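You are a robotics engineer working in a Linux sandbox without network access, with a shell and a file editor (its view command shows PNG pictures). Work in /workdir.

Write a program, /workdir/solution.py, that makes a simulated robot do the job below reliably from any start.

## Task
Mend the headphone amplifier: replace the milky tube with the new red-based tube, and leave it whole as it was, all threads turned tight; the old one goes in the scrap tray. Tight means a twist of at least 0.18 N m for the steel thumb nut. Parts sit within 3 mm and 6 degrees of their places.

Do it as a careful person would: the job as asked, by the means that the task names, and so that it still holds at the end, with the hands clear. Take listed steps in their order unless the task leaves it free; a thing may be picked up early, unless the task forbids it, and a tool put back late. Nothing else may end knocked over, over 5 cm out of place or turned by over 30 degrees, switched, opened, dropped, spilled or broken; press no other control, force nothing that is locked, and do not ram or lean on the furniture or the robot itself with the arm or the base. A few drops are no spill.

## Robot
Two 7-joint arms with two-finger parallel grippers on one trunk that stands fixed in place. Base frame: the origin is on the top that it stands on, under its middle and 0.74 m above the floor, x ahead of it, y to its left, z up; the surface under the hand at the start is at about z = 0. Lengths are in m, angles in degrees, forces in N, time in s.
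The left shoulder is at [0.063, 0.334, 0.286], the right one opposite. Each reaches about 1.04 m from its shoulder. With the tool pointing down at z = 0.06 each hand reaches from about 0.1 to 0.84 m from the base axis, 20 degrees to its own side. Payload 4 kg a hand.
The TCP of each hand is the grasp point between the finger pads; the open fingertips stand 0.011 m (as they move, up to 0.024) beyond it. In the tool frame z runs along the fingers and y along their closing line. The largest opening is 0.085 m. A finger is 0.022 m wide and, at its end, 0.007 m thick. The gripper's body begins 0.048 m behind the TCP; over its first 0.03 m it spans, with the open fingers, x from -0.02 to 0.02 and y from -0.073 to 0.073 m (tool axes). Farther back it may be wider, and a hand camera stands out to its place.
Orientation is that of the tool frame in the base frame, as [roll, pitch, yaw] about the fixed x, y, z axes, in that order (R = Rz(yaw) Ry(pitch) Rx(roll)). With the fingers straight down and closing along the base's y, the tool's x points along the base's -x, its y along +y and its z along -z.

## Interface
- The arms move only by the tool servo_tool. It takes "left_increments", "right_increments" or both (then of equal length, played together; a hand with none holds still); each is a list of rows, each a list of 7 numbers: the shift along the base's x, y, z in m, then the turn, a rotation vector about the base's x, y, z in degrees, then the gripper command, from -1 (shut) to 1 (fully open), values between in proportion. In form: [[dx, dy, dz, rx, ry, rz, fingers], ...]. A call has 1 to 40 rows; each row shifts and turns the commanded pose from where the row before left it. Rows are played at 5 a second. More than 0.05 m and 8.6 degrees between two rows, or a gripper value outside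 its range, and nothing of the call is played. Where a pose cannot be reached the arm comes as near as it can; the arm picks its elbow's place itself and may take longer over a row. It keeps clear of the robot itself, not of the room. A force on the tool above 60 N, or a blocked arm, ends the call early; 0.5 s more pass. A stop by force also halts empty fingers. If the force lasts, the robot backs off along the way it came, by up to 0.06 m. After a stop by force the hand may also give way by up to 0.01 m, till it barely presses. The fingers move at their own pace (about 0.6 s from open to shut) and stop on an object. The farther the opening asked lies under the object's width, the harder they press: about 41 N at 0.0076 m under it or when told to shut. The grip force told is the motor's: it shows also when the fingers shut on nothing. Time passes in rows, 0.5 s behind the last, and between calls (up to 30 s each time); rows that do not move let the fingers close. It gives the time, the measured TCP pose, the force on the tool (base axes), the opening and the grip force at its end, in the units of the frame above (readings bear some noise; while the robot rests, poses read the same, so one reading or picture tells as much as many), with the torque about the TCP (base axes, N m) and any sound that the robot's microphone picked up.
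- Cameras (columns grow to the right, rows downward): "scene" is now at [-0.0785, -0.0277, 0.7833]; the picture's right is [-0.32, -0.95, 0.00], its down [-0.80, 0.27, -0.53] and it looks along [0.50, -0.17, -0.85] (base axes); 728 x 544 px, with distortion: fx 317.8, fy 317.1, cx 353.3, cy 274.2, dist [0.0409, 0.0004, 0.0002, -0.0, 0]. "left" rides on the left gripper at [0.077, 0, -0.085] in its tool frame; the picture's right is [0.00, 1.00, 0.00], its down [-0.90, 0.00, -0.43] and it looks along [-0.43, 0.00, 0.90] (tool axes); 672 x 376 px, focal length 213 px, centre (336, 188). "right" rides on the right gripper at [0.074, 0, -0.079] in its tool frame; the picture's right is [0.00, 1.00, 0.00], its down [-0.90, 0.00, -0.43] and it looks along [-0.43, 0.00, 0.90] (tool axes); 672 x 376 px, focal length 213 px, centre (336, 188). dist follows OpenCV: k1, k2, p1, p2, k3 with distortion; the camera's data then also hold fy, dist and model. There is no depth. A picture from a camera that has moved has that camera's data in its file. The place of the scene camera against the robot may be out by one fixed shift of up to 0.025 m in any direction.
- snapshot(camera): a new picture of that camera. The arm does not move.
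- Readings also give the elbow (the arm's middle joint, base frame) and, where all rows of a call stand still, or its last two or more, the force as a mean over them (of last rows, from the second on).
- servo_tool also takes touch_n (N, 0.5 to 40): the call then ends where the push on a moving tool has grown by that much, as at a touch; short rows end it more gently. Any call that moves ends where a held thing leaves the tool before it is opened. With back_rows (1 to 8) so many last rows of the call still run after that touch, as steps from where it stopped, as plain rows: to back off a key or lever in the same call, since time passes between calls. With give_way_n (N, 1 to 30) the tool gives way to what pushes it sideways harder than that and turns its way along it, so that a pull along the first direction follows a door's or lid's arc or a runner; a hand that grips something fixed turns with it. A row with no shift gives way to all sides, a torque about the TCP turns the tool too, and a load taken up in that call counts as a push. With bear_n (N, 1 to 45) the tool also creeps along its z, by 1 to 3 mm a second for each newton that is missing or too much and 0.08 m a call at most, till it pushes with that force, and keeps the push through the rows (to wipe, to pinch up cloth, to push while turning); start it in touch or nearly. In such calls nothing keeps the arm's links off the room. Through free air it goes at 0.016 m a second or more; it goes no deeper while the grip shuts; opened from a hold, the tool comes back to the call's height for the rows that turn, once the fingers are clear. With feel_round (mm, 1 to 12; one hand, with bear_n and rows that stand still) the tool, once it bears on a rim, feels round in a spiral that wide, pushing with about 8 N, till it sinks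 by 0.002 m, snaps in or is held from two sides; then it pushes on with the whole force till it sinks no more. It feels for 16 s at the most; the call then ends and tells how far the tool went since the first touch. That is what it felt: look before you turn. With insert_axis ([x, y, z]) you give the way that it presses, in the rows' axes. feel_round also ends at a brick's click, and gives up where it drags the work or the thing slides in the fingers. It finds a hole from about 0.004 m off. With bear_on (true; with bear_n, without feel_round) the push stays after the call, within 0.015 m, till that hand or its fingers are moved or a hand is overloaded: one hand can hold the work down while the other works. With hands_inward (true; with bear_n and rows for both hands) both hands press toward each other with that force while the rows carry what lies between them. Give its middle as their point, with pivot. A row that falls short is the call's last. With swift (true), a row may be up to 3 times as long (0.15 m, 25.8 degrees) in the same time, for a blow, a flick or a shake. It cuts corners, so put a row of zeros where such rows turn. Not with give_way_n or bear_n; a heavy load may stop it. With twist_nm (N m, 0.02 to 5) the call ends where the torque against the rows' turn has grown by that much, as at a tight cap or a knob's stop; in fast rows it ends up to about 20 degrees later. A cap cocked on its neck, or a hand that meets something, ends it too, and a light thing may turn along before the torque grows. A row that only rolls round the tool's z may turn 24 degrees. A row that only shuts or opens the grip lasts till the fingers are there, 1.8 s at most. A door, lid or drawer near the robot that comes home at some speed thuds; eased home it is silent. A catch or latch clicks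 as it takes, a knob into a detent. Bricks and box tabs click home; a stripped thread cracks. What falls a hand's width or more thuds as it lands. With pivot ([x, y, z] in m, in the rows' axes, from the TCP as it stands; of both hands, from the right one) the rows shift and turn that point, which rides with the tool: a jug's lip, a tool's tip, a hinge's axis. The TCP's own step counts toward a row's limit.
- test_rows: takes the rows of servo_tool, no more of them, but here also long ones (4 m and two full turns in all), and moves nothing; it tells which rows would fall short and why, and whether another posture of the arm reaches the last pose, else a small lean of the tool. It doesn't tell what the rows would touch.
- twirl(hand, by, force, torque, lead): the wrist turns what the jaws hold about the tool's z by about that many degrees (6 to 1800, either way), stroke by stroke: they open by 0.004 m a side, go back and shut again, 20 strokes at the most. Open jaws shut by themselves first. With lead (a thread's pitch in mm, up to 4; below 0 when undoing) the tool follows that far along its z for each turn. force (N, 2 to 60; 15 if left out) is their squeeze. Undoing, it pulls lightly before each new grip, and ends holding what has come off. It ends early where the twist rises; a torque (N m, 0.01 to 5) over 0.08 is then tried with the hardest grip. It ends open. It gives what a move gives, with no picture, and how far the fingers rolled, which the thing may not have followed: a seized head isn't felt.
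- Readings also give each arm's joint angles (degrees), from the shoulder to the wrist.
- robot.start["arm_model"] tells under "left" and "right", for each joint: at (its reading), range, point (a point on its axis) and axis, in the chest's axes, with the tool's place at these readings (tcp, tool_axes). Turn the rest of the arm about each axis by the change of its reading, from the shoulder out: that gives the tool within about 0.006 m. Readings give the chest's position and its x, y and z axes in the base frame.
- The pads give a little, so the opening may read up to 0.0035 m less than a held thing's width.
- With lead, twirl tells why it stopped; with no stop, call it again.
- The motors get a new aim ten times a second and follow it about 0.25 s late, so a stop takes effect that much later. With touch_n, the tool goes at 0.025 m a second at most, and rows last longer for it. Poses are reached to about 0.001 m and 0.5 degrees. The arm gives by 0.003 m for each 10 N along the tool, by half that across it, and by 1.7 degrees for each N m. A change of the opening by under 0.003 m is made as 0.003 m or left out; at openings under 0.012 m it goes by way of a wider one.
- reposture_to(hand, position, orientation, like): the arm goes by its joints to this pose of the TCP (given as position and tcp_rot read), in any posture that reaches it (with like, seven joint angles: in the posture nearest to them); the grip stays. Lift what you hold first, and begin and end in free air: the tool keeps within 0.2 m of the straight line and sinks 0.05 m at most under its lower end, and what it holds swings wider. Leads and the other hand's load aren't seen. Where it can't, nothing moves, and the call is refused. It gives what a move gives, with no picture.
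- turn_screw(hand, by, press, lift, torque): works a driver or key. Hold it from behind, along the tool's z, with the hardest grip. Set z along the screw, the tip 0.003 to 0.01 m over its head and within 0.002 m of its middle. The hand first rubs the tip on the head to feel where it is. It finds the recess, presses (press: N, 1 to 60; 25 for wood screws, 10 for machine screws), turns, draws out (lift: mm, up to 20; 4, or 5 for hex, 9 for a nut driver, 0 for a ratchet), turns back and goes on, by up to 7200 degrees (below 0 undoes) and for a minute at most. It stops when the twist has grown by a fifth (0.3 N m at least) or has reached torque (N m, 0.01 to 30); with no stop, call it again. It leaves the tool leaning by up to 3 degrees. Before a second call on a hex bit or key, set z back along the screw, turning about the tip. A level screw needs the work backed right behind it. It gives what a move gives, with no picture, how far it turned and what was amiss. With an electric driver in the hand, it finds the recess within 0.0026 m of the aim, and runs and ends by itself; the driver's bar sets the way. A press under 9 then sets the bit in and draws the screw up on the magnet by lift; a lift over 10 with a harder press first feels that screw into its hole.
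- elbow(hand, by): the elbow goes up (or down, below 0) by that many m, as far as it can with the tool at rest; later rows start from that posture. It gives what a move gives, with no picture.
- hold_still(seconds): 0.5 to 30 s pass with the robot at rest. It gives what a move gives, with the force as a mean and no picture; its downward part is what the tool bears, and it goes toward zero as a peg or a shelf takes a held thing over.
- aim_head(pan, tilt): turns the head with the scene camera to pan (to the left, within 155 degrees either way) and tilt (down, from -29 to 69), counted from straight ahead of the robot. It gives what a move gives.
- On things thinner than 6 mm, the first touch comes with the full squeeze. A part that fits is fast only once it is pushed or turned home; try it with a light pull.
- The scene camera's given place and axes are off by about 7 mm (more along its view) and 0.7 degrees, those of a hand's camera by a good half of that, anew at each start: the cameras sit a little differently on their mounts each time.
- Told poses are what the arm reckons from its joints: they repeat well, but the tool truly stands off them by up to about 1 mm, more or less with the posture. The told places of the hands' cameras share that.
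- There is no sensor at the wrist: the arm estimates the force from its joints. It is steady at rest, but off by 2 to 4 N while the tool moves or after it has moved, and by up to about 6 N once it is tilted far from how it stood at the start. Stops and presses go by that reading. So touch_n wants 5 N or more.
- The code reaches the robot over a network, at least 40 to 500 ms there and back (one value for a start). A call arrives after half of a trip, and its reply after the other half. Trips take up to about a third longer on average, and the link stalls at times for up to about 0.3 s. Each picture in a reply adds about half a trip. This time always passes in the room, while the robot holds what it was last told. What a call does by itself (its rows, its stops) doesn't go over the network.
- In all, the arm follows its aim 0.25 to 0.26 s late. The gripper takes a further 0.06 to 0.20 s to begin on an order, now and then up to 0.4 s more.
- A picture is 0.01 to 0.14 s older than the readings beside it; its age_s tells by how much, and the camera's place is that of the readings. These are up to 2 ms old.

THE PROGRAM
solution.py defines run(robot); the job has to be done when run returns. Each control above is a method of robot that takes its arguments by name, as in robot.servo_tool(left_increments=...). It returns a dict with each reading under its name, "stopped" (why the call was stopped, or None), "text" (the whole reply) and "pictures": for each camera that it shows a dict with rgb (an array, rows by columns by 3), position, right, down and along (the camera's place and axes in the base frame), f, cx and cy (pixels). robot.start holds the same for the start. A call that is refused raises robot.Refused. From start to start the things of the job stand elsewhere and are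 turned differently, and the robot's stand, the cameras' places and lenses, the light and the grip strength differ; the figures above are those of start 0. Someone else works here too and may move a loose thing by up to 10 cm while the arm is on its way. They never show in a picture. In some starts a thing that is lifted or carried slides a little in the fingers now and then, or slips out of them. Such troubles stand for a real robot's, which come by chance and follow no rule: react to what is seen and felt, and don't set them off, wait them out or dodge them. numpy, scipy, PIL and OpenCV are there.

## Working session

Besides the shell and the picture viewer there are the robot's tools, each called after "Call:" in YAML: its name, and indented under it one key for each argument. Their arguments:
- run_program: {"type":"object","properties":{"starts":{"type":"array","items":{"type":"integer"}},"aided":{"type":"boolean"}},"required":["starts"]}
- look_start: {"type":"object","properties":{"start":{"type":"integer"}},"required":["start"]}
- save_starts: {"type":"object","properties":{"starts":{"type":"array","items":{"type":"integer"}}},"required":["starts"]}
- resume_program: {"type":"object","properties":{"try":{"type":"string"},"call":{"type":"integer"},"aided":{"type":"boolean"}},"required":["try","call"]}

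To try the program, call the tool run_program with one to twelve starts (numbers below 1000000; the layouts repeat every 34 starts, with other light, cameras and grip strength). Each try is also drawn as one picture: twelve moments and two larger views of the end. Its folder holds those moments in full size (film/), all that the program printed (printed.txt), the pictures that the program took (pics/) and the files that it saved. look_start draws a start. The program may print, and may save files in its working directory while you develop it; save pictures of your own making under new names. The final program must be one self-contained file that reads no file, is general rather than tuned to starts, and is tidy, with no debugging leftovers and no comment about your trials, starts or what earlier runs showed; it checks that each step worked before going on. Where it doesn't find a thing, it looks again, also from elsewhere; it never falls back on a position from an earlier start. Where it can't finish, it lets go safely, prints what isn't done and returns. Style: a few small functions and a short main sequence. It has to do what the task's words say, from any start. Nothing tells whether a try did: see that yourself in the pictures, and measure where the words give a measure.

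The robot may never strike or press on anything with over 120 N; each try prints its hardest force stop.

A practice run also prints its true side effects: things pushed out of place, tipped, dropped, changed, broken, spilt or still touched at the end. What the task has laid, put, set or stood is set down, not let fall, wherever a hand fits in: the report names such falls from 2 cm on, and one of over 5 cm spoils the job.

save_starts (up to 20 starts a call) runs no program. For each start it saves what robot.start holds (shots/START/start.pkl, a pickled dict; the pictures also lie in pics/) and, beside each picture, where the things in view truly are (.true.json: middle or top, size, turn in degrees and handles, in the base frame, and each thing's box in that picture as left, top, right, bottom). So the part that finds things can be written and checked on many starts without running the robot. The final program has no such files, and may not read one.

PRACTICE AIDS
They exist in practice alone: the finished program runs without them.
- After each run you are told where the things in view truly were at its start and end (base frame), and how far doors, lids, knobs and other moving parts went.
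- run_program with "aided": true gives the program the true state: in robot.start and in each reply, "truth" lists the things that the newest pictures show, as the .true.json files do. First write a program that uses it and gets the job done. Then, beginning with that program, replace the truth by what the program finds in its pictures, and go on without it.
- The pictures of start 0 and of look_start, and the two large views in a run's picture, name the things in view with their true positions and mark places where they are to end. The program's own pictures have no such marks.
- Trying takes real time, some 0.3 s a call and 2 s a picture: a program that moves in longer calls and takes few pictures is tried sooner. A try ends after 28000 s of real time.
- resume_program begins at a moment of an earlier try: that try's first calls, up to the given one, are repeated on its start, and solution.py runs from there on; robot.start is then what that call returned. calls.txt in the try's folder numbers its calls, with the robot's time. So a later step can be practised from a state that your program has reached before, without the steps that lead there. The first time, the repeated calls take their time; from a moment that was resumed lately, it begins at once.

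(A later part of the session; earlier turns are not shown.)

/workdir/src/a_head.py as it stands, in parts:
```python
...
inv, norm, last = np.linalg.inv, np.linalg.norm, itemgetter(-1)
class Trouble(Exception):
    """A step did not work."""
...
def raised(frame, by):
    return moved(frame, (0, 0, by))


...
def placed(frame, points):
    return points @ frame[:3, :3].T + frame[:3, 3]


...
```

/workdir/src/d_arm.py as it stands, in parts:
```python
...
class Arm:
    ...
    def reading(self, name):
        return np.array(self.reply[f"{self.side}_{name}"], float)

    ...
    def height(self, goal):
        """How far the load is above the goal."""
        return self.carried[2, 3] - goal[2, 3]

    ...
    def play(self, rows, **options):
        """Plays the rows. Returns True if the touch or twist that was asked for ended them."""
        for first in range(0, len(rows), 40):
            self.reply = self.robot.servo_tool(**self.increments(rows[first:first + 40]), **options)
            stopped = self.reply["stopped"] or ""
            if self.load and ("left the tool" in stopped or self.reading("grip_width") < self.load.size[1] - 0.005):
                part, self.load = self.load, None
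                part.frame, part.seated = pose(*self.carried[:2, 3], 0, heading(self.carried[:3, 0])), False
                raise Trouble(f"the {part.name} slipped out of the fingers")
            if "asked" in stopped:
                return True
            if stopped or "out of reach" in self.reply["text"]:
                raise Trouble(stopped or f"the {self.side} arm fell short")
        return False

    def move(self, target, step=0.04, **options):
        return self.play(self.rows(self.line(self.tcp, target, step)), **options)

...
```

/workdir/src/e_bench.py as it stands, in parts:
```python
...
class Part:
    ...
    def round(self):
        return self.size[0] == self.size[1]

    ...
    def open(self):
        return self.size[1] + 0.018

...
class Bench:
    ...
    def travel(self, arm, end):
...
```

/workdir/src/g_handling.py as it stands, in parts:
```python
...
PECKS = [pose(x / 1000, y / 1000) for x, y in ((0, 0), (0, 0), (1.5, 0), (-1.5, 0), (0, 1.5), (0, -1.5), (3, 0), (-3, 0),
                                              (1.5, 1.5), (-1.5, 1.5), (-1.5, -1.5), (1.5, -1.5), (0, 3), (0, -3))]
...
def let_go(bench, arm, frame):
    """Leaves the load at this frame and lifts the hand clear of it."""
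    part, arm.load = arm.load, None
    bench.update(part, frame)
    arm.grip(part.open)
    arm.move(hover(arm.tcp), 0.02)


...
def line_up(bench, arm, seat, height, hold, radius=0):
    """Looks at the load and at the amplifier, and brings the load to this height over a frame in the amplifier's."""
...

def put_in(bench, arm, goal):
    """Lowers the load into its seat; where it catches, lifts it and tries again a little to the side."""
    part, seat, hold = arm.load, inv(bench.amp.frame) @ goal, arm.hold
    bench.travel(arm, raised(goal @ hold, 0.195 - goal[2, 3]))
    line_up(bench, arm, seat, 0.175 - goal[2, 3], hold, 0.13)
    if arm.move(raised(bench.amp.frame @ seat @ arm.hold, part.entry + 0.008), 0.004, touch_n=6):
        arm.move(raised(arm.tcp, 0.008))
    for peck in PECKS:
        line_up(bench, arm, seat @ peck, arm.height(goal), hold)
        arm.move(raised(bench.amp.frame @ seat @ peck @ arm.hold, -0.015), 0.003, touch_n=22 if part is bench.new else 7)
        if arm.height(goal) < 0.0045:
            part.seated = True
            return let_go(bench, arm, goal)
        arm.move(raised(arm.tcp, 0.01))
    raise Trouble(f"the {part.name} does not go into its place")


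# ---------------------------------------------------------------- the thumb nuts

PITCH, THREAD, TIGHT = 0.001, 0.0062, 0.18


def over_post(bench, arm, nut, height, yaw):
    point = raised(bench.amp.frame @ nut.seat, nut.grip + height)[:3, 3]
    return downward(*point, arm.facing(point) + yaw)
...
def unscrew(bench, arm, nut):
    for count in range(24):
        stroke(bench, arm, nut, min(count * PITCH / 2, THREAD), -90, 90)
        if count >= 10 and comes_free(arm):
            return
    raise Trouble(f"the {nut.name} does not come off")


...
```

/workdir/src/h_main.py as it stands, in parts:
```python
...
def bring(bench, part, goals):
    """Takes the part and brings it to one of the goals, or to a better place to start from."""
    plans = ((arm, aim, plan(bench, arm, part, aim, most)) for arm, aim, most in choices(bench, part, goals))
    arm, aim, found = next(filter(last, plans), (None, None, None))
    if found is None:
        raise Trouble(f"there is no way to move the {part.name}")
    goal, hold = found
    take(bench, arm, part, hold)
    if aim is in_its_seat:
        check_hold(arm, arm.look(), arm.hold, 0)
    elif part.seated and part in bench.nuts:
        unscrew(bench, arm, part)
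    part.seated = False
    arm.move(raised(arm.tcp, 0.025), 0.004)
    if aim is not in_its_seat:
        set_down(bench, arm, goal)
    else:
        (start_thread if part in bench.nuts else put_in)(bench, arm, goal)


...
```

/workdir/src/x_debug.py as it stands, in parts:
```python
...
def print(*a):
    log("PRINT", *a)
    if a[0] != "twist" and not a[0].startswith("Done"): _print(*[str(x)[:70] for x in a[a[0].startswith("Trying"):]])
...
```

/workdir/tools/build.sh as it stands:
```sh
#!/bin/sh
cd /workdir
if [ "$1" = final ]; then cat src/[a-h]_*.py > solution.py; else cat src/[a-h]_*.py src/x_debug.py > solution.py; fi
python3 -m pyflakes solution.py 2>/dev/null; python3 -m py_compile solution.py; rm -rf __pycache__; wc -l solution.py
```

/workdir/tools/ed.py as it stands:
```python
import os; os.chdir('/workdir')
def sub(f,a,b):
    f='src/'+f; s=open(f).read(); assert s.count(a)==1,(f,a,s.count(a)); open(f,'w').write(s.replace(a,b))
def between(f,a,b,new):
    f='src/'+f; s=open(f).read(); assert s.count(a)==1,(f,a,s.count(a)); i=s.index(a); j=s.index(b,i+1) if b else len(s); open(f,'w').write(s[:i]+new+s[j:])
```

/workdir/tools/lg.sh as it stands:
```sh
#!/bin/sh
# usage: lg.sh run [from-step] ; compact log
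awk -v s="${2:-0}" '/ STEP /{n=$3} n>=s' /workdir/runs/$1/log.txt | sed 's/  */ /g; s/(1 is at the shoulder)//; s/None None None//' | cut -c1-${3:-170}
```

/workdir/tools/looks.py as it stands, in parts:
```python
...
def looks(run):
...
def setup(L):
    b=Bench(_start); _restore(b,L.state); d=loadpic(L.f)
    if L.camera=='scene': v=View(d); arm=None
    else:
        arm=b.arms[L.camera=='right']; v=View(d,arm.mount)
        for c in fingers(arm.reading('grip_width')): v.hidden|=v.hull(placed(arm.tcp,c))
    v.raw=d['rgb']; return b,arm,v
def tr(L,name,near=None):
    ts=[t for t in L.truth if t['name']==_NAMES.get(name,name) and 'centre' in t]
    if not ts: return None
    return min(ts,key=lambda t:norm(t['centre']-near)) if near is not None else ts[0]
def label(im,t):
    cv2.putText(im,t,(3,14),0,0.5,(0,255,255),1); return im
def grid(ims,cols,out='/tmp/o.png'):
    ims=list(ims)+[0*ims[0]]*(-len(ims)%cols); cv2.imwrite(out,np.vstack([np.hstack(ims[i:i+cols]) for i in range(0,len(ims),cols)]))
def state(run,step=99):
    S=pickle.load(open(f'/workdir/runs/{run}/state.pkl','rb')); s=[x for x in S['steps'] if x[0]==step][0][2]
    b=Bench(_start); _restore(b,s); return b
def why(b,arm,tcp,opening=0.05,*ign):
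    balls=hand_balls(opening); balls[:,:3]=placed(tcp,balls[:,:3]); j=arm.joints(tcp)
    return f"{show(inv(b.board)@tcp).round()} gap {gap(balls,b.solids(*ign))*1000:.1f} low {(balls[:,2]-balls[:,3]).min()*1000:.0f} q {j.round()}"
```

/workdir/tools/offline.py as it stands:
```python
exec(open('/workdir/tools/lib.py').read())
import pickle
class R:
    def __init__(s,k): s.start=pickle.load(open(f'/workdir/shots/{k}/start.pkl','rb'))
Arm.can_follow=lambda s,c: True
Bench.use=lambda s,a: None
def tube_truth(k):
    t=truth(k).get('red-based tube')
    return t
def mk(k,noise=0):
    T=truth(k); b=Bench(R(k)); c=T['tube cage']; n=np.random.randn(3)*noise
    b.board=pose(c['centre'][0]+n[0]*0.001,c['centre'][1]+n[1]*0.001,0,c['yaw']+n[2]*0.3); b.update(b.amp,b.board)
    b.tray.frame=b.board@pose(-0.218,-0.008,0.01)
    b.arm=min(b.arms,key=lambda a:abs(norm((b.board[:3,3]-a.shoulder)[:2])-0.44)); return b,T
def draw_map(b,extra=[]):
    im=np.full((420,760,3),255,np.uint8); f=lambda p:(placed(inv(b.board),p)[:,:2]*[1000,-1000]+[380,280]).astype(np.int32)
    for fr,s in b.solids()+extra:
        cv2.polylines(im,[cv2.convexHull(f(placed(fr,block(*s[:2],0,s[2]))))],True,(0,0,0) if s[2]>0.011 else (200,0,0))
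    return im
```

Call:
resume_program:
  try: "040_start4"
  call: 281
  aided: true

```text
start 4: the program ran to its end; ended at 641 s after 14 calls; force stops 0; side effects: ta shield is still touched; picture: runs/041_start4/film.png
truly, at the start (base frame, m): tube shield middle [0.366, -0.129, 0.097], turned 135.0 degrees; tube cage middle [0.366, -0.129, 0.105], turned 135.0 degrees; output tube middle [0.395, -0.159, 0.096], turned 135.0 degrees; output tube middle [0.336, -0.1, 0.096], turned 135.0 degrees; red-based tube middle [0.326, 0.056, 0.014], turned 32.0 degrees; steel thumb nut middle [0.416, -0.18, 0.158], turned 135.0 degrees; steel thumb nut middle [0.315, -0.078, 0.158], turned 135.0 degrees; scrap top [0.525, -0.278, 0.014], turned 135.0 degrees; headphone amplifier middle [0.343, -0.152, 0.085], turned 135.0 degrees; black project board middle [0.311, -0.184, 0.011], turned 135.0 degrees; scrap tray middle [0.525, -0.278, 0.023], turned 135.0 degrees
truly, at the end (base frame, m): tube shield middle [0.364, -0.13, 0.233], turned 135.0 degrees; retainer bar middle [0.309, -0.187, 0.118], turned 135.0 degrees; tube cage middle [0.381, -0.374, 0.056], turned 135.0 degrees; output tube middle [0.395, -0.16, 0.096], turned 135.0 degrees; output tube middle [0.335, -0.101, 0.096], turned 135.0 degrees; red-based tube middle [0.365, -0.131, 0.096], turned -179.0 degrees; steel thumb nut middle [0.434, -0.321, 0.018], turned -30.0 degrees; steel thumb nut middle [0.14, 0.019, 0.018], turned -60.0 degrees; milky tube middle [0.521, -0.276, 0.028], turned 4.0 degrees; scrap top [0.525, -0.278, 0.014], turned 135.0 degrees; headphone amplifier middle [0.342, -0.153, 0.085], turned 135.0 degrees; black project board middle [0.311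, -0.184, 0.011], turned 135.0 degrees; scrap tray middle [0.525, -0.278, 0.023], turned 135.0 degrees
line 1270, in g
    if after: after(r, _time.process_time() - t, *a, **k)
              ~~~~~^^^^^^^^^^^^^^^^^^^^^^^^^^^^^^^^^^^^^^
TypeError: <lambda>() got an unexpected keyword argument 'in_front'

end 12 cpu 3
```

```bash
cd /workdir && sed -i 's/after=lambda r, dt, arm, \*a: log(f"     #{_S\[.pic.\]} held"/after=lambda r, dt, arm, *a, **k: log(f"     #{_S['"'"'pic'"'"']} held"/' src/x_debug.py solution.py && grep -n "held\"" solution.py | cut -c1-120
```

```text
1278:_wrap("check_hold", after=lambda r, dt, arm, *a, **k: log(f"     #{_S['pic']} held", arm.load.name, "d", _sh(inv(ar
```

Call:
resume_program:
  try: "040_start4"
  call: 281
  aided: true

```text
start 4: the program ran to its end; ended at 758 s after 58 calls; force stops 0; side effects: ta shield is still touched; picture: runs/042_start4/film.png
truly, at the start (base frame, m): tube shield middle [0.366, -0.129, 0.097], turned 135.0 degrees; tube cage middle [0.366, -0.129, 0.105], turned 135.0 degrees; output tube middle [0.395, -0.159, 0.096], turned 135.0 degrees; output tube middle [0.336, -0.1, 0.096], turned 135.0 degrees; red-based tube middle [0.326, 0.056, 0.014], turned 32.0 degrees; steel thumb nut middle [0.416, -0.18, 0.158], turned 135.0 degrees; steel thumb nut middle [0.315, -0.078, 0.158], turned 135.0 degrees; scrap top [0.525, -0.278, 0.014], turned 135.0 degrees; headphone amplifier middle [0.343, -0.152, 0.085], turned 135.0 degrees; black project board middle [0.311, -0.184, 0.011], turned 135.0 degrees; scrap tray middle [0.525, -0.278, 0.023], turned 135.0 degrees
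truly, at the end (base frame, m): tube shield middle [0.364, -0.129, 0.131], turned 134.0 degrees; retainer bar middle [0.309, -0.187, 0.118], turned 135.0 degrees; tube cage middle [0.381, -0.373, 0.056], turned 135.0 degrees; output tube middle [0.395, -0.16, 0.096], turned 135.0 degrees; output tube middle [0.336, -0.101, 0.096], turned 135.0 degrees; red-based tube middle [0.365, -0.13, 0.096], turned -179.0 degrees; steel thumb nut middle [0.434, -0.321, 0.018], turned -30.0 degrees; steel thumb nut middle [0.14, 0.019, 0.018], turned -60.0 degrees; milky tube middle [0.521, -0.276, 0.028], turned 4.0 degrees; scrap top [0.525, -0.278, 0.014], turned 135.0 degrees; headphone amplifier middle [0.342, -0.153, 0.085], turned 135.0 degrees; black project board middle [0.311, -0.184, 0.011], turned 135.0 degrees; scrap tray middle [0.525, -0.278, 0.023], turned 135.0 degrees
put_in)(bench, arm, goal)
    ~~~~~~~~~~~~~~~~~~~~~~~~~~~~~~~~~~~~~~~~~~~~~~~~^^^^^^^^^^^^^^^^^^
  File "solution.py", line 1337, in put_in
    raise KeyboardInterrupt if 0 else ValueError
ValueError

end 12 cpu 8
```

```bash
cd /workdir && tools/lg.sh 042_start4 12 330 | grep "FEEL\|push\|held"
```

```text
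[635] #3 held shield d -0.8 -0.2 73.2 / -180 -0 0 err [-0. -0.3 -0. ] w 0.038
[642] #4 held shield d -0.8 -0.5 73.6 / -180 -0 0 err [ 0.7 -0.4 -1. ] w 0.038
[649] push False from 0.5 -0.3 175.5 / 0 -0 0 to -0.6 -0.1 95.1 / 0 1 0 F [-0.6 0.5 2.9]
[649] #5 held shield d -0.2 -0.2 73.7 / -180 -0 0 err [-0. 0. -1.] tilt 1 w 0.038
[654] push True from 2.7 0.6 94.4 / 0 -0 0 to 2.5 0.5 87.4 / 0 -0 0 F [1.3 0.6 3. ]
[660] ! servo_tool ['the right tool went since the first touch: [0.0015, -0.0037, -0.0099]', 'stopped in row 2 (right hand): it sank and bears again, or is held from two sides; the commanded pose is now the measured one'] [0.3642, -0.1324, 0.1319] [-0.7, 0.2, 3.1] 0.038
[660] FEEL stopped in row 2 (right hand): it sank and bears again, or is held from two sides; the commanded pose is now the measured one -0.8 1.3 58.3 / -0 -1 -0 ['the right tool went since the first touch: [0.0015, -0.0037, -0.0099]', 'stopped in row 2 (right hand): it sank and bears again, or is held from two sides; the comman
[663] #6 held shield d -0.7 -0.3 73.9 / -180 -0 0 err [ 0.5 -0.5 -1.2] tilt 1 w 0.038
[668] push True from -1.7 0.2 95.3 / 0 -0 -0 to -1.7 0.5 58.3 / 0 -0 -0 F [ 1.2 -0.3 1.6]
[671] #7 held shield d -0.9 -0.4 73.8 / -180 -0 0 err [-0.1 -0.4 -1.2] tilt 1 w 0.038
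[677] push True from -0.0 2.4 94.2 / -0 0 -0 to 0.4 2.4 68.1 / 0 -0 0 F [-0.4 0.7 2.9]
[681] ! servo_tool ['the right tool went since the first touch: [0.0022, -0.0008, -0.0099]', 'stopped in row 2 (right hand): it sank and bears again, or is held from two sides; the commanded pose is now the measured one'] [0.3649, -0.1317, 0.132] [-0.8, 0.2, 2.3] 0.038
[681] FEEL stopped in row 2 (right hand): it sank and bears again, or is held from two sides; the commanded pose is now the measured one -1.3 1.1 58.2 / 0 -1 0 ['the right tool went since the first touch: [0.0022, -0.0008, -0.0099]', 'stopped in row 2 (right hand): it sank and bears again, or is held from two sides; the commande
[684] #8 held shield d -0.9 -0.4 73.8 / -180 -0 0 err [-0. -0.1 -0.8] w 0.038
[687] push True from 2.0 -1.7 94.8 / -0 -0 0 to 1.6 -1.7 86.7 / -0 -0 -0 F [ 0.9 -0.7 2.8]
[697] ! servo_tool ['the right tool went since the first touch: [-0.0009, -0.0039, -0.0101]', 'stopped in row 2 (right hand): it sank and bears again, or is held from two sides; the commanded pose is now the measured one'] [0.3637, -0.1315, 0.1315] [-1.5, -0.9, 2.4] 0.038
[697] FEEL stopped in row 2 (right hand): it sank and bears again, or is held from two sides; the commanded pose is now the measured one -0.8 1.2 57.7 / -0 -0 -0 ['the right tool went since the first touch: [-0.0009, -0.0039, -0.0101]', 'stopped in row 2 (right hand): it sank and bears again, or is held from two sides; the comma
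[700] #9 held shield d 0.1 -0.7 73.2 / -180 -0 0 err [-0.3 -0.3 -0.2] w 0.038
[705] push True from 0.9 0.4 95.3 / -0 0 0 to 0.8 0.4 68.2 / -0 0 0 F [-0.5 -0.6 3.7]
[710] ! servo_tool ['the right tool went since the first touch: [0.0021, -0.0015, -0.0099]', 'stopped in row 2 (right hand): it sank and bears again, or is held from two sides; the commanded pose is now the measured one'] [0.3658, -0.1304, 0.1315] [0.2, -0.2, 3.5] 0.038
[710] FEEL stopped in row 2 (right hand): it sank and bears again, or is held from two sides; the commanded pose is now the measured one -1.0 -0.0 58.3 / 0 0 -0 ['the right tool went since the first touch: [0.0021, -0.0015, -0.0099]', 'stopped in row 2 (right hand): it sank and bears again, or is held from two sides; the command
[713] #10 held shield d -0.0 -0.3 73.2 / -180 -0 0 err [ 0.3 -0.2 -0.2] w 0.038
[718] push True from -1.4 0.5 95.6 / 0 0 -0 to -1.0 0.0 58.3 / 0 0 0 F [-0.5 -0.3 4.1]
[721] #11 held shield d 0.1 -0.6 72.9 / -180 -0 0 err [ 0.2 0.1 -0.4] w 0.038
[726] push True from -0.3 0.5 94.9 / -0 -0 -0 to 0.8 0.9 68.5 / -0 -0 0 F [-0.9 -0.7 3.1]
[730] ! servo_tool ['the right tool went since the first touch: [0.0022, -0.0007, -0.0098]', 'stopped in row 2 (right hand): it sank and bears again, or is held from two sides; the commanded pose is now the measured one'] [0.3656, -0.1309, 0.1317] [-0.1, -1.3, 3.1] 0.038
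[730] FEEL stopped in row 2 (right hand): it sank and bears again, or is held from two sides; the commanded pose is now the measured one -0.9 -0.0 58.8 / 0 -0 0 ['the right tool went since the first touch: [0.0022, -0.0007, -0.0098]', 'stopped in row 2 (right hand): it sank and bears again, or is held from two sides; the command
[733] #12 held shield d -0.1 -0.5 73.5 / -180 -0 0 err [ 0.1 -0.5 -0.5] w 0.038
[737] push True from 0.3 -0.5 94.8 / 0 -0 0 to -0.9 -1.1 67.4 / -0 -0 0 F [0.4 0.1 0. ]
[755] FEEL None -1.0 -0.2 57.9 / -1 1 -1 ['the right tool went since the first touch: [-0.0016, -0.0004, -0.0001]']
```

```bash
cd /workdir && for d in runs/039_* runs/040_*; do echo -n "$(basename $d):$(grep -c 'heard: snap' $d/log.txt)/$(grep -c 'heard: pop' $d/log.txt) "; done; echo; grep -h "heard" runs/039_*/log.txt runs/040_*/log.txt | grep -o "heard: [a-z ,]*" | sort | uniq -c; tools/lg.sh 040_start14 11 170 | grep -v "standing amp" | sed -n 5,22p; tools/lg.sh 040_start10 5 170 | grep -v "free?" | sed -n 4,18p
```

```text
039_start12:1/1 039_start13:1/1 039_start16:1/1 039_start19:1/1 039_start20:1/1 039_start21:0/0 039_start23:1/1 039_start8:1/1 040_start0:1/1 040_start1:1/1 040_start10:1/1 040_start14:1/1 040_start18:0/1 040_start21:0/1 040_start22:1/1 040_start3:1/1 040_start4:1/1 040_start5:1/1 040_start6:0/1 040_start9:1/1 
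     19 heard: pop
     16 heard: snap
      1 heard: thud
[499] #33 tube 0.51 -212.8 173.8 10.0 / 0 0 90 err [-0.3 -1.2 -0.5]
[499] #33 tube 0.50 -212.8 173.7 10.0 / 0 0 90 err [-0.4 -1.2 -0.5]
[506] took 0.0261 30.2 q [ 55. 31. 26. 120. -23. 34. -12.] F [-0.8 -0.3 0.6]
[506] #34 held new tube d -0.6 0.5 62.6 / 180 -0 -0 err [-0.8 -0.5 -0.5] tilt 1 w 0.0261
[515] #35 held new tube d 1.3 -0.1 61.0 / 180 -0 -0 err [ 0.1 -1.2 0.9] tilt 1 w 0.0261
[525] push False from -0.4 0.6 174.7 / 0 -0 0 to -0.0 0.2 76.1 / 0 -0 0 F [ 1. -0.4 0.3]
[525] #36 held new tube d -0.9 1.0 62.6 / 180 -0 -0 err [-0.7 1.5 -0. ] tilt 1 w 0.0261
[530] push True from -0.1 0.6 76.6 / 0 0 -0 to 1.1 -0.2 68.9 / -0 -0 0 F [-1.2 0.5 0.9]
[530] #37 held new tube d -0.7 0.6 62.2 / 180 -0 -0 err [ 0.1 1.2 -0.2] tilt 1 w 0.0261
[533] push True from 0.1 0.4 79.3 / -0 -0 0 to 0.8 0.5 69.1 / -0 -0 0 F [ 0.5 -1.3 -0.3]
[534] #38 held new tube d -0.2 0.7 61.4 / 180 -0 -0 err [0.2 0.9 1. ] tilt 1 w 0.0261
[539] push True from 1.4 0.2 78.3 / -0 -0 0 to 2.0 -0.4 69.8 / -0 -0 0 F [ 1.6 0.7 -0.2]
[540] #39 held new tube d -0.3 0.5 61.4 / 180 -0 -0 err [0.2 0.8 1. ] w 0.0261
[547] ! servo_tool ['heard: snap'] [0.1824, -0.0988, 0.1222] [-0.3, 0.8, 0.4] 0.0261
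[547] push True from -1.4 0.3 80.3 / -0 0 0 to -1.4 0.8 60.8 / -0 0 0 F [-0.3 0.8 0.4]
[547] let go new tube -1.8 -1.2 60.8 / -0 0 -0 F [-0.3 0.8 0.4] w 0.0261
[549] STEP 12 transfer shield
[549] plan left shield in_its_seat 0.85 -0.5 -2.2 59.0 / 0 0 -1 hold 0.0 0.0 73.0 / 180 0 0 
[276] #16 standing amplifier sup 0.86 0.1 -1.2 0.0 / 0 0 0 err [-0.5 -0.6 -0.5] yaw 0.5 
[281] took 0.0259 36.3 q [ 75. 37. 6. 79. -4. 65. -98.] F [ 0.7 -0.4 1.4]
[414] push True from 265.6 175.1 100.5 / -0 0 180 to 265.7 175.3 33.8 / 0 0 180 F [-0.1 0.2 0.1]
[414] #17 held right thumb nut d -0.5 0.4 25.7 / 180 0 0 err [ 0.5 -0.5 0.6] w 0.0252
[415] push True from 266.2 175.7 34.1 / 0 0 180 to 265.2 176.7 33.9 / 0 0 180 F [ 0.8 -0.3 1.5]
[415] #18 held right thumb nut d -0.4 -0.1 25.7 / 180 0 0 err [-0.1 -0.4 0.4] w 0.0252
[415] PRINT Trying again: the right thumb nut does not come to rest where it should
[415] plan right right thumb nut on_the_mat 0 115.0 175.0 10.0 / 0 0 -150 hold 0.4 -0.1 25.7 / 180 0 0 
[428] push True from 116.1 176.4 100.6 / 0 0 -150 to 115.5 175.9 10.4 / -0 -0 -150 F [ 0.4 -1.3 0.2]
[428] let go right thumb nut 115.0 175.2 10.4 / -0 -0 -150 F [ 0.4 -1.3 0.2] w 0.0252
[431] #19 standing right thumb nut sup 0.86 115.2 174.9 10.0 / 0 0 -150 err [ 0.2 -1.1 -0.5] 
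[431] STEP 6 transfer cage
[431] plan right cage on_the_mat 0.85 175.0 55.0 10.0 / 0 0 -90 hold 0.0 0.0 86.0 / 180 0 180 
[435] #20 standing amplifier sup 0.78 0.6 -0.8 0.0 / 0 0 0 err [-0. 0. -0.5] yaw 0.6 
[437] #21 standing amplifier sup 0.87 0.8 -0.4 0.0 / 0 0 0 err [ 0.3 -0.2 -0.5] yaw 0.6 
```

```bash
cd /workdir && tools/lg.sh 040_start21 11 170 | grep -v "standing amp" | sed -n 1,16p; cat > /tmp/v.py <<'EOF'
exec(open('/workdir/tools/looks.py').read())
Ls=looks('040_start10')
ims=[]
for n in (2,4,17):
    L=Ls[n+1 if n<10 else n-1]; b,arm,v=setup(L)
    ims.append(label(cv2.cvtColor(v.raw,cv2.COLOR_RGB2BGR),str(L.n)))
Ls=looks('040_start21')
for L in Ls:
    if 'arrived' in L.where and L.state['parts']['new tube'][1]:
        b,arm,v=setup(L); print(L.n,tr(L,'new tube')); ims.append(label(cv2.cvtColor(v.raw,cv2.COLOR_RGB2BGR),str(L.n))); break
grid(ims,2)
EOF
python3 /tmp/v.py
```

```text
[665] STEP 11 transfer new tube
[686] plan right new tube in_its_seat 0.85 0.3 -0.1 60.0 / 0 0 90 hold 0.0 0.0 62.0 / 180 0 90 
[690] #32 tube 0.37 263.8 55.3 10.0 / 0 0 90 err [ 0.7 -0.1 -0.5]
[690] #32 tube 0.24 243.3 56.2 24.9 / -179 88 175 err [ -2.2 -14.9 -22.6]
[690] #32 tube 0.22 269.1 58.0 10.0 / 0 0 90 err [ 3.4 -5.4 -0.5]
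[692] #33 tube 0.37 263.4 55.3 10.0 / 0 0 90 err [ 0.7 0.2 -0.5]
[692] #33 tube 0.27 244.8 57.7 24.8 / -180 88 170 err [ -3.4 -16. -22.6]
[692] #33 tube 0.22 272.4 57.5 10.0 / 0 0 90 err [ 3. -8.7 -0.5]
[698] took 0.026 23.3 q [ 54. 31. 0. 116. -1. 33. 38.] F [ 1.1 -1.3 0.5]
[698] #34 held new tube d -1.1 -0.1 61.9 / 180 0 90 err [-0.8 -0.3 -0.5] w 0.026
[708] #35 held new tube d -2.1 -0.2 60.5 / 180 0 90 err [ 0. -0.5 1. ] w 0.026
[716] push False from 0.6 0.1 175.4 / -0 0 90 to 0.1 -0.5 75.6 / -0 0 90 F [ 0.7 -1.3 -0.1]
[716] #36 held new tube d -2.0 0.0 61.0 / 180 0 90 err [-0.7 -1.3 0.6] w 0.026
[721] push True from 0.5 0.0 75.1 / -0 0 90 to -3.7 0.1 61.4 / 1 0 91 F [ 1.2 2.8 -0.9]
[721] let go new tube -3.3 -0.5 61.4 / 1 0 91 F [ 1.2 2.8 -0.9] w 0.026
[724] STEP 12 transfer shield
37 {'name': 'red-based tube', 'centre': [0.232, 0.252, 0.097], 'size': [0.029, 0.029, 0.071], 'yaw': 144.0, 'tilt': 5, 'foot_top_z': [0.06, 0.134]}
```

View /tmp/o.png

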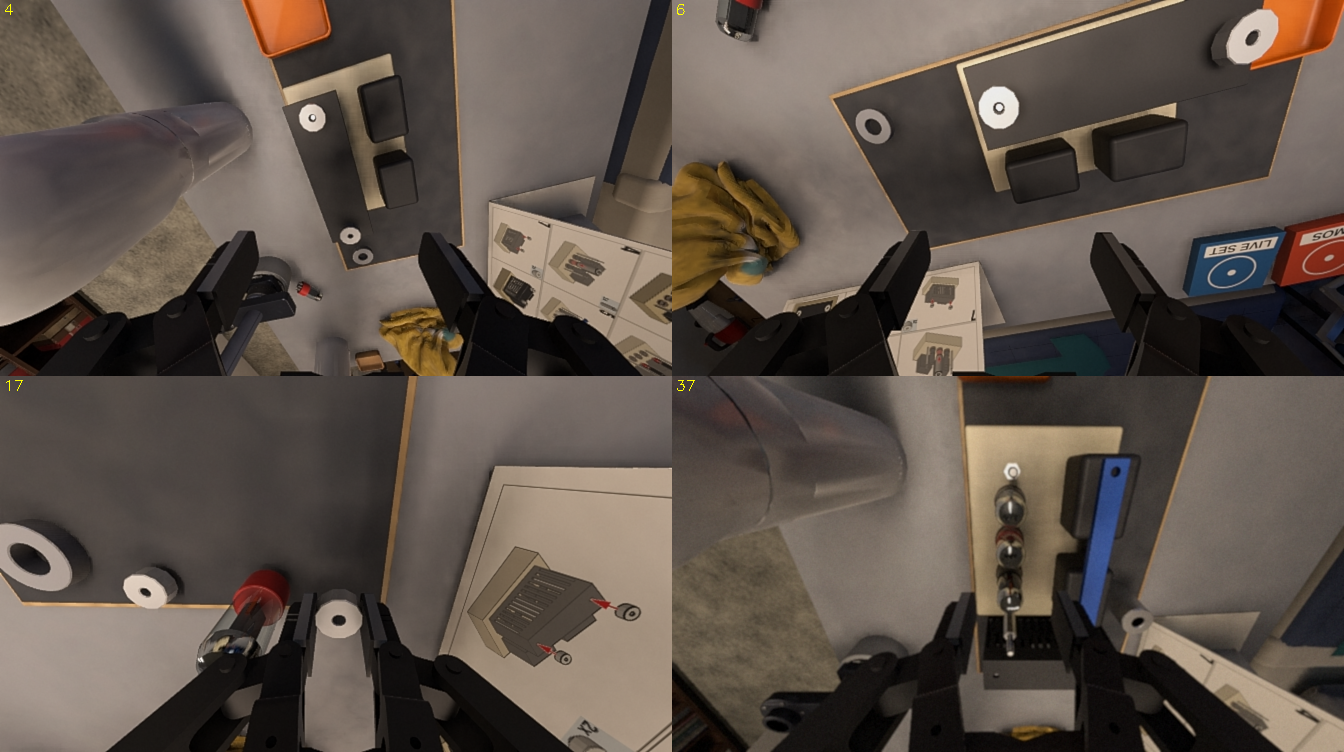

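```bash
cd /workdir && tools/lg.sh 040_start10 3 170 | grep "tube\|plan" | head -24; cat > /tmp/v.py <<'EOF'
exec(open('/workdir/tools/looks.py').read())
Ls=looks('040_start10')
for L in Ls[8:36]:
    b,arm,v=setup(L); t=tr(L,'new tube')
    if t: print(L.n, round(L.t), (placed(inv(b.board),np.array(t['centre']))*1000).round(), t['tilt'], end='; ')
EOF
python3 /tmp/v.py
```

```text
[51] STEP 3 transfer new tube
[51] plan right new tube on_the_mat 0.85 None 
[70] plan left new tube on_the_mat 0.85 265.0 130.0 10.0 / 0 0 150 hold -13.0 0.0 56.9 / 180 -50 0 cpu 2.5
[74] #9 tube 0.41 298.0 -177.5 14.4 / 178 89 -145 err [ 4.3 -4.7 -0.3] tilt 92
[74] #9 tube 0.43 298.0 -176.2 14.7 / 179 89 -145 err [ 4.6 -5.4 -0. ] tilt 92
[100] let go new tube 264.9 130.5 11.6 / 0 0 150 F [-0.6 1. 1. ] w 0.0259
[123] #11 tube 0.49 265.4 128.8 10.0 / 0 0 90 err [-0.2 -0.5 -0.5]
[123] #11 tube 0.44 266.3 127.0 10.0 / 0 0 90 err [-2. -1.4 -0.5]
[123] plan right cage on_the_mat 0 175.0 55.0 10.0 / 0 0 -90 hold 0.0 0.0 86.0 / 180 0 180 
[123] plan right left thumb nut on_the_mat 0.85 265.0 55.0 10.0 / 0 0 -0 hold 0.0 0.0 26.0 / 180 0 90 
[267] plan right right thumb nut on_the_mat 0.85 265.0 175.0 10.0 / 0 0 180 hold 0.0 0.0 26.0 / 180 0 60 
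[415] plan right right thumb nut on_the_mat 0 115.0 175.0 10.0 / 0 0 -150 hold 0.4 -0.1 25.7 / 180 0 0 
[431] plan right cage on_the_mat 0.85 175.0 55.0 10.0 / 0 0 -90 hold 0.0 0.0 86.0 / 180 0 180 
[459] plan right retainer bar on_the_mat 0.85 0.4 77.6 115.0 / 0 0 0 hold 0.0 0.0 25.0 / 180 0 180 
[484] plan right shield on_the_mat 0.85 55.0 175.0 10.0 / 0 0 -0 hold 0.0 0.0 73.0 / 180 0 180 
[530] STEP 10 transfer milky tube
[548] plan right milky tube in_the_tray 0.85 -245.1 -21.2 21.6 / 0 45 30 hold 0.0 0.0 62.0 / 180 0 180 
[578] let go milky tube -246.0 -20.5 18.9 / 0 45 30 F [-0.9 1. -0.8] w 0.0259
[580] #33 tube 0.54 -243.0 -15.5 28.6 / 179 89 -150 err [ 0.5 -1.1 -0.1] tilt 92
[603] #34 tube 0.30 -245.3 -13.3 28.6 / 178 89 -149 err [ 3.5 1.7 -0.1] tilt 92
[603] #34 tube 0.35 -251.4 -13.3 28.6 / 179 89 -150 err [ 2.3 7.1 -0.2] tilt 92
[603] STEP 11 transfer new tube
[622] plan right new tube in_its_seat 0.85 0.7 -0.5 60.0 / 0 0 1 hold 0.0 0.0 62.0 / 180 0 180 
[627] #35 tube 0.47 265.7 129.2 10.0 / 0 0 90 err [-0.9 -0.8 -0.5]
9 74 [ 322. -160.   14.] 92; 10 103 [265. 129.  46.] 0; 11 123 [265. 129.  46.] 0; 12 128 [265. 129.  46.] 0; 13 133 [265. 129.  46.] 0; 14 267 [265. 130.  46.] 0; 15 274 [265. 130.  46.] 0; 16 276 [265. 130.  46.] 0; 17 414 [265. 129.  46.] 0; 18 415 [265. 130.  46.] 0; 19 431 [265. 130.  46.] 0; 20 435 [265. 130.  46.] 0; 21 437 [265. 130.  46.] 0; 22 459 [265. 130.  46.] 0; 23 464 [265. 130.  46.] 0; 24 467 [265. 130.  46.] 0; 25 484 [265. 130.  46.] 0; 26 486 [265. 130.  46.] 0; 27 487 [265. 130.  46.] 0; 28 510 [265. 130.  46.] 0; 29 530 [265. 130.  46.] 0; 30 551 [265. 130.  46.] 0; 31 556 [265. 130.  46.] 0; 32 580 [265. 130.  46.] 0; 33 580 [265. 130.  46.] 0; 34 603 [265. 130.  46.] 0; 35 627 [265. 130.  46.] 0; 36 629 [265. 130.  46.]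 0; 
```

```bash
cd /workdir && cat > /tmp/v.py <<'EOF'
exec(open('/workdir/tools/looks.py').read())
L=looks('040_start10')[16]
b,arm,v=setup(L); t=tr(L,'new tube')
print(placed(inv(arm.tcp),np.array(t['centre'])+[0,0,0.0355])*1000, arm.reading('joint angles'))
for t in L.truth: print(t['name'], t.get('centre'), t.get('size'), t.get('yaw'))
print(why(b,arm,arm.tcp,0.026,arm.load)); print(why(b,arm,raised(arm.tcp,-0.024),0.044,arm.load))
print(arm.tcp, arm.reading('elbow'))
im=cv2.cvtColor(v.raw,cv2.COLOR_RGB2BGR)[176:,150:520]; cv2.imwrite('/tmp/o.png',cv2.resize(np.uint8(255*(im/255)**0.55),None,fx=3,fy=3,interpolation=cv2.INTER_CUBIC))
EOF
python3 /tmp/v.py; grep -n " 41[0-9]\.[0-9] s" runs/040_start10/calls.txt; ls runs/040_start10/film
```

```text
[  0.1613 -46.3127 -21.4578] [ 43.3  39.6   2.3 100.2  -2.6  40.4  50.7]
tube shield [0.232, 0.249, 0.097] [0.038, 0.038, 0.076] -90.0
tube cage [0.232, 0.249, 0.105] [0.178, 0.056, 0.092] -90.0
output tube [0.232, 0.291, 0.096] [0.029, 0.029, 0.071] -90.0
output tube [0.233, 0.207, 0.096] [0.029, 0.029, 0.071] -90.0
red-based tube [0.363, -0.015, 0.046] [0.029, 0.029, 0.071] -77.0
steel thumb nut [0.289, -0.015, 0.018] [0.026, 0.026, 0.015] 16.0
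steel thumb nut [0.409, -0.015, 0.041] [0.026, 0.026, 0.015] 15.0
scrap None [0.124, 0.094] -90.0
amp leaflet [0.593, -0.15, 0.133] [0.42, 0.193, 0.265] -90.0
black project board [0.31, 0.25, 0.011] [0.58, 0.27, 0.022] -90.0
headphone amplifier [0.264, 0.249, 0.085] [0.22, 0.15, 0.149] -90.0
yellow band t-shirt [0.323, -0.315, 0.035] None None
white patch plug [0.0, 0.813, 0.006] [0.012, 0.012, 0.048] 0.0
scrap tray [0.225, 0.468, 0.023] [0.13, 0.1, 0.025] -90.0
blue patch lead [0.05, 0.857, 0.003] None None
[ 265.  175.   60. -180.    0.  180.] gap -11.3 low 36 q [ 42.  40.   0. 100.  -0.  40.  49.]
[ 265.  175.   36. -180.    0.  180.] gap -27.5 low 15 q [ 42.  42.   0. 101.  -0.  37.  49.]
[[-0.0035  1.     -0.0052  0.4092]
 [ 1.      0.0035 -0.     -0.015 ]
 [ 0.     -0.0052 -1.      0.0598]
 [ 0.      0.      0.      1.    ]] [ 0.259  -0.1501  0.61  ]
177:177 413.9 s servo_tool
178:178 414.0 s snapshot
179:179 415.4 s servo_tool
180:180 415.5 s snapshot
181:181 416.1 s test_rows
182:182 418.5 s servo_tool
00_0s.png
01_41s.png
02_81s.png
03_128s.png
04_179s.png
05_259s.png
06_364s.png
07_507s.png
08_701s.png
09_820s.png
10_958s.png
11_1118s.png
```

View /tmp/o.png

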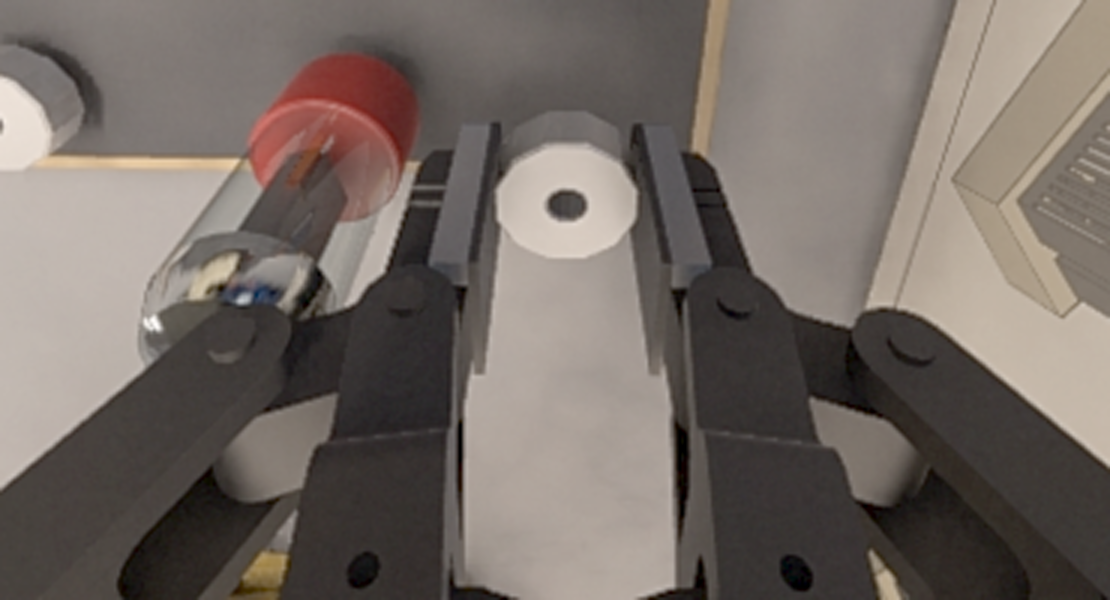

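```bash
cd /workdir && cat > /tmp/e.py <<'EOF'
exec(open('/workdir/tools/ed.py').read())
between('g_handling.py','def put_in(','# ---------------------------------------------------------------- the thumb nuts','''def put_in(bench, arm, goal):
    """Lowers the load into its seat, and feels round for the way in where it catches. The tube has to snap in."""
    def home():
        return arm.height(goal) < 0.0045 and (part is not bench.new or "snap" in arm.reply["text"])

    part, seat, hold = arm.load, inv(bench.amp.frame) @ goal, arm.hold
    force = 22 if part is bench.new else 7
    bench.travel(arm, raised(goal @ hold, 0.195 - goal[2, 3]))
    line_up(bench, arm, seat, 0.175 - goal[2, 3], hold, 0.13)
    if arm.move(raised(bench.amp.frame @ seat @ arm.hold, part.entry + 0.008), 0.004, touch_n=6):
        arm.move(raised(arm.tcp, 0.008))
    for peck in PECKS[:6]:
        line_up(bench, arm, seat @ peck, arm.height(goal), hold)
        arm.move(raised(bench.amp.frame @ seat @ peck @ arm.hold, -0.015), 0.003, touch_n=force)
        if not home() and arm.height(goal) < part.entry + 0.004:
            arm.play([[0] * 6] * 2, bear_n=force + 2, feel_round=3)
        if home():
            part.seated = True
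            return let_go(bench, arm, goal)
        arm.move(raised(arm.tcp, max(0.008, part.entry + 0.006 - arm.height(goal))), 0.004)
    raise Trouble(f"the {part.name} does not go into its place")


''')
sub('d_arm.py','''            if "asked" in stopped:''','''            if "asked" in stopped or "feel_round" in options:''')
sub('h_main.py','''        unscrew(bench, arm, part)
''','''        unscrew(bench, arm, part)
        arm.hold = hold
''')
EOF
python3 /tmp/e.py; tools/build.sh
```

```text
1330 solution.py
```

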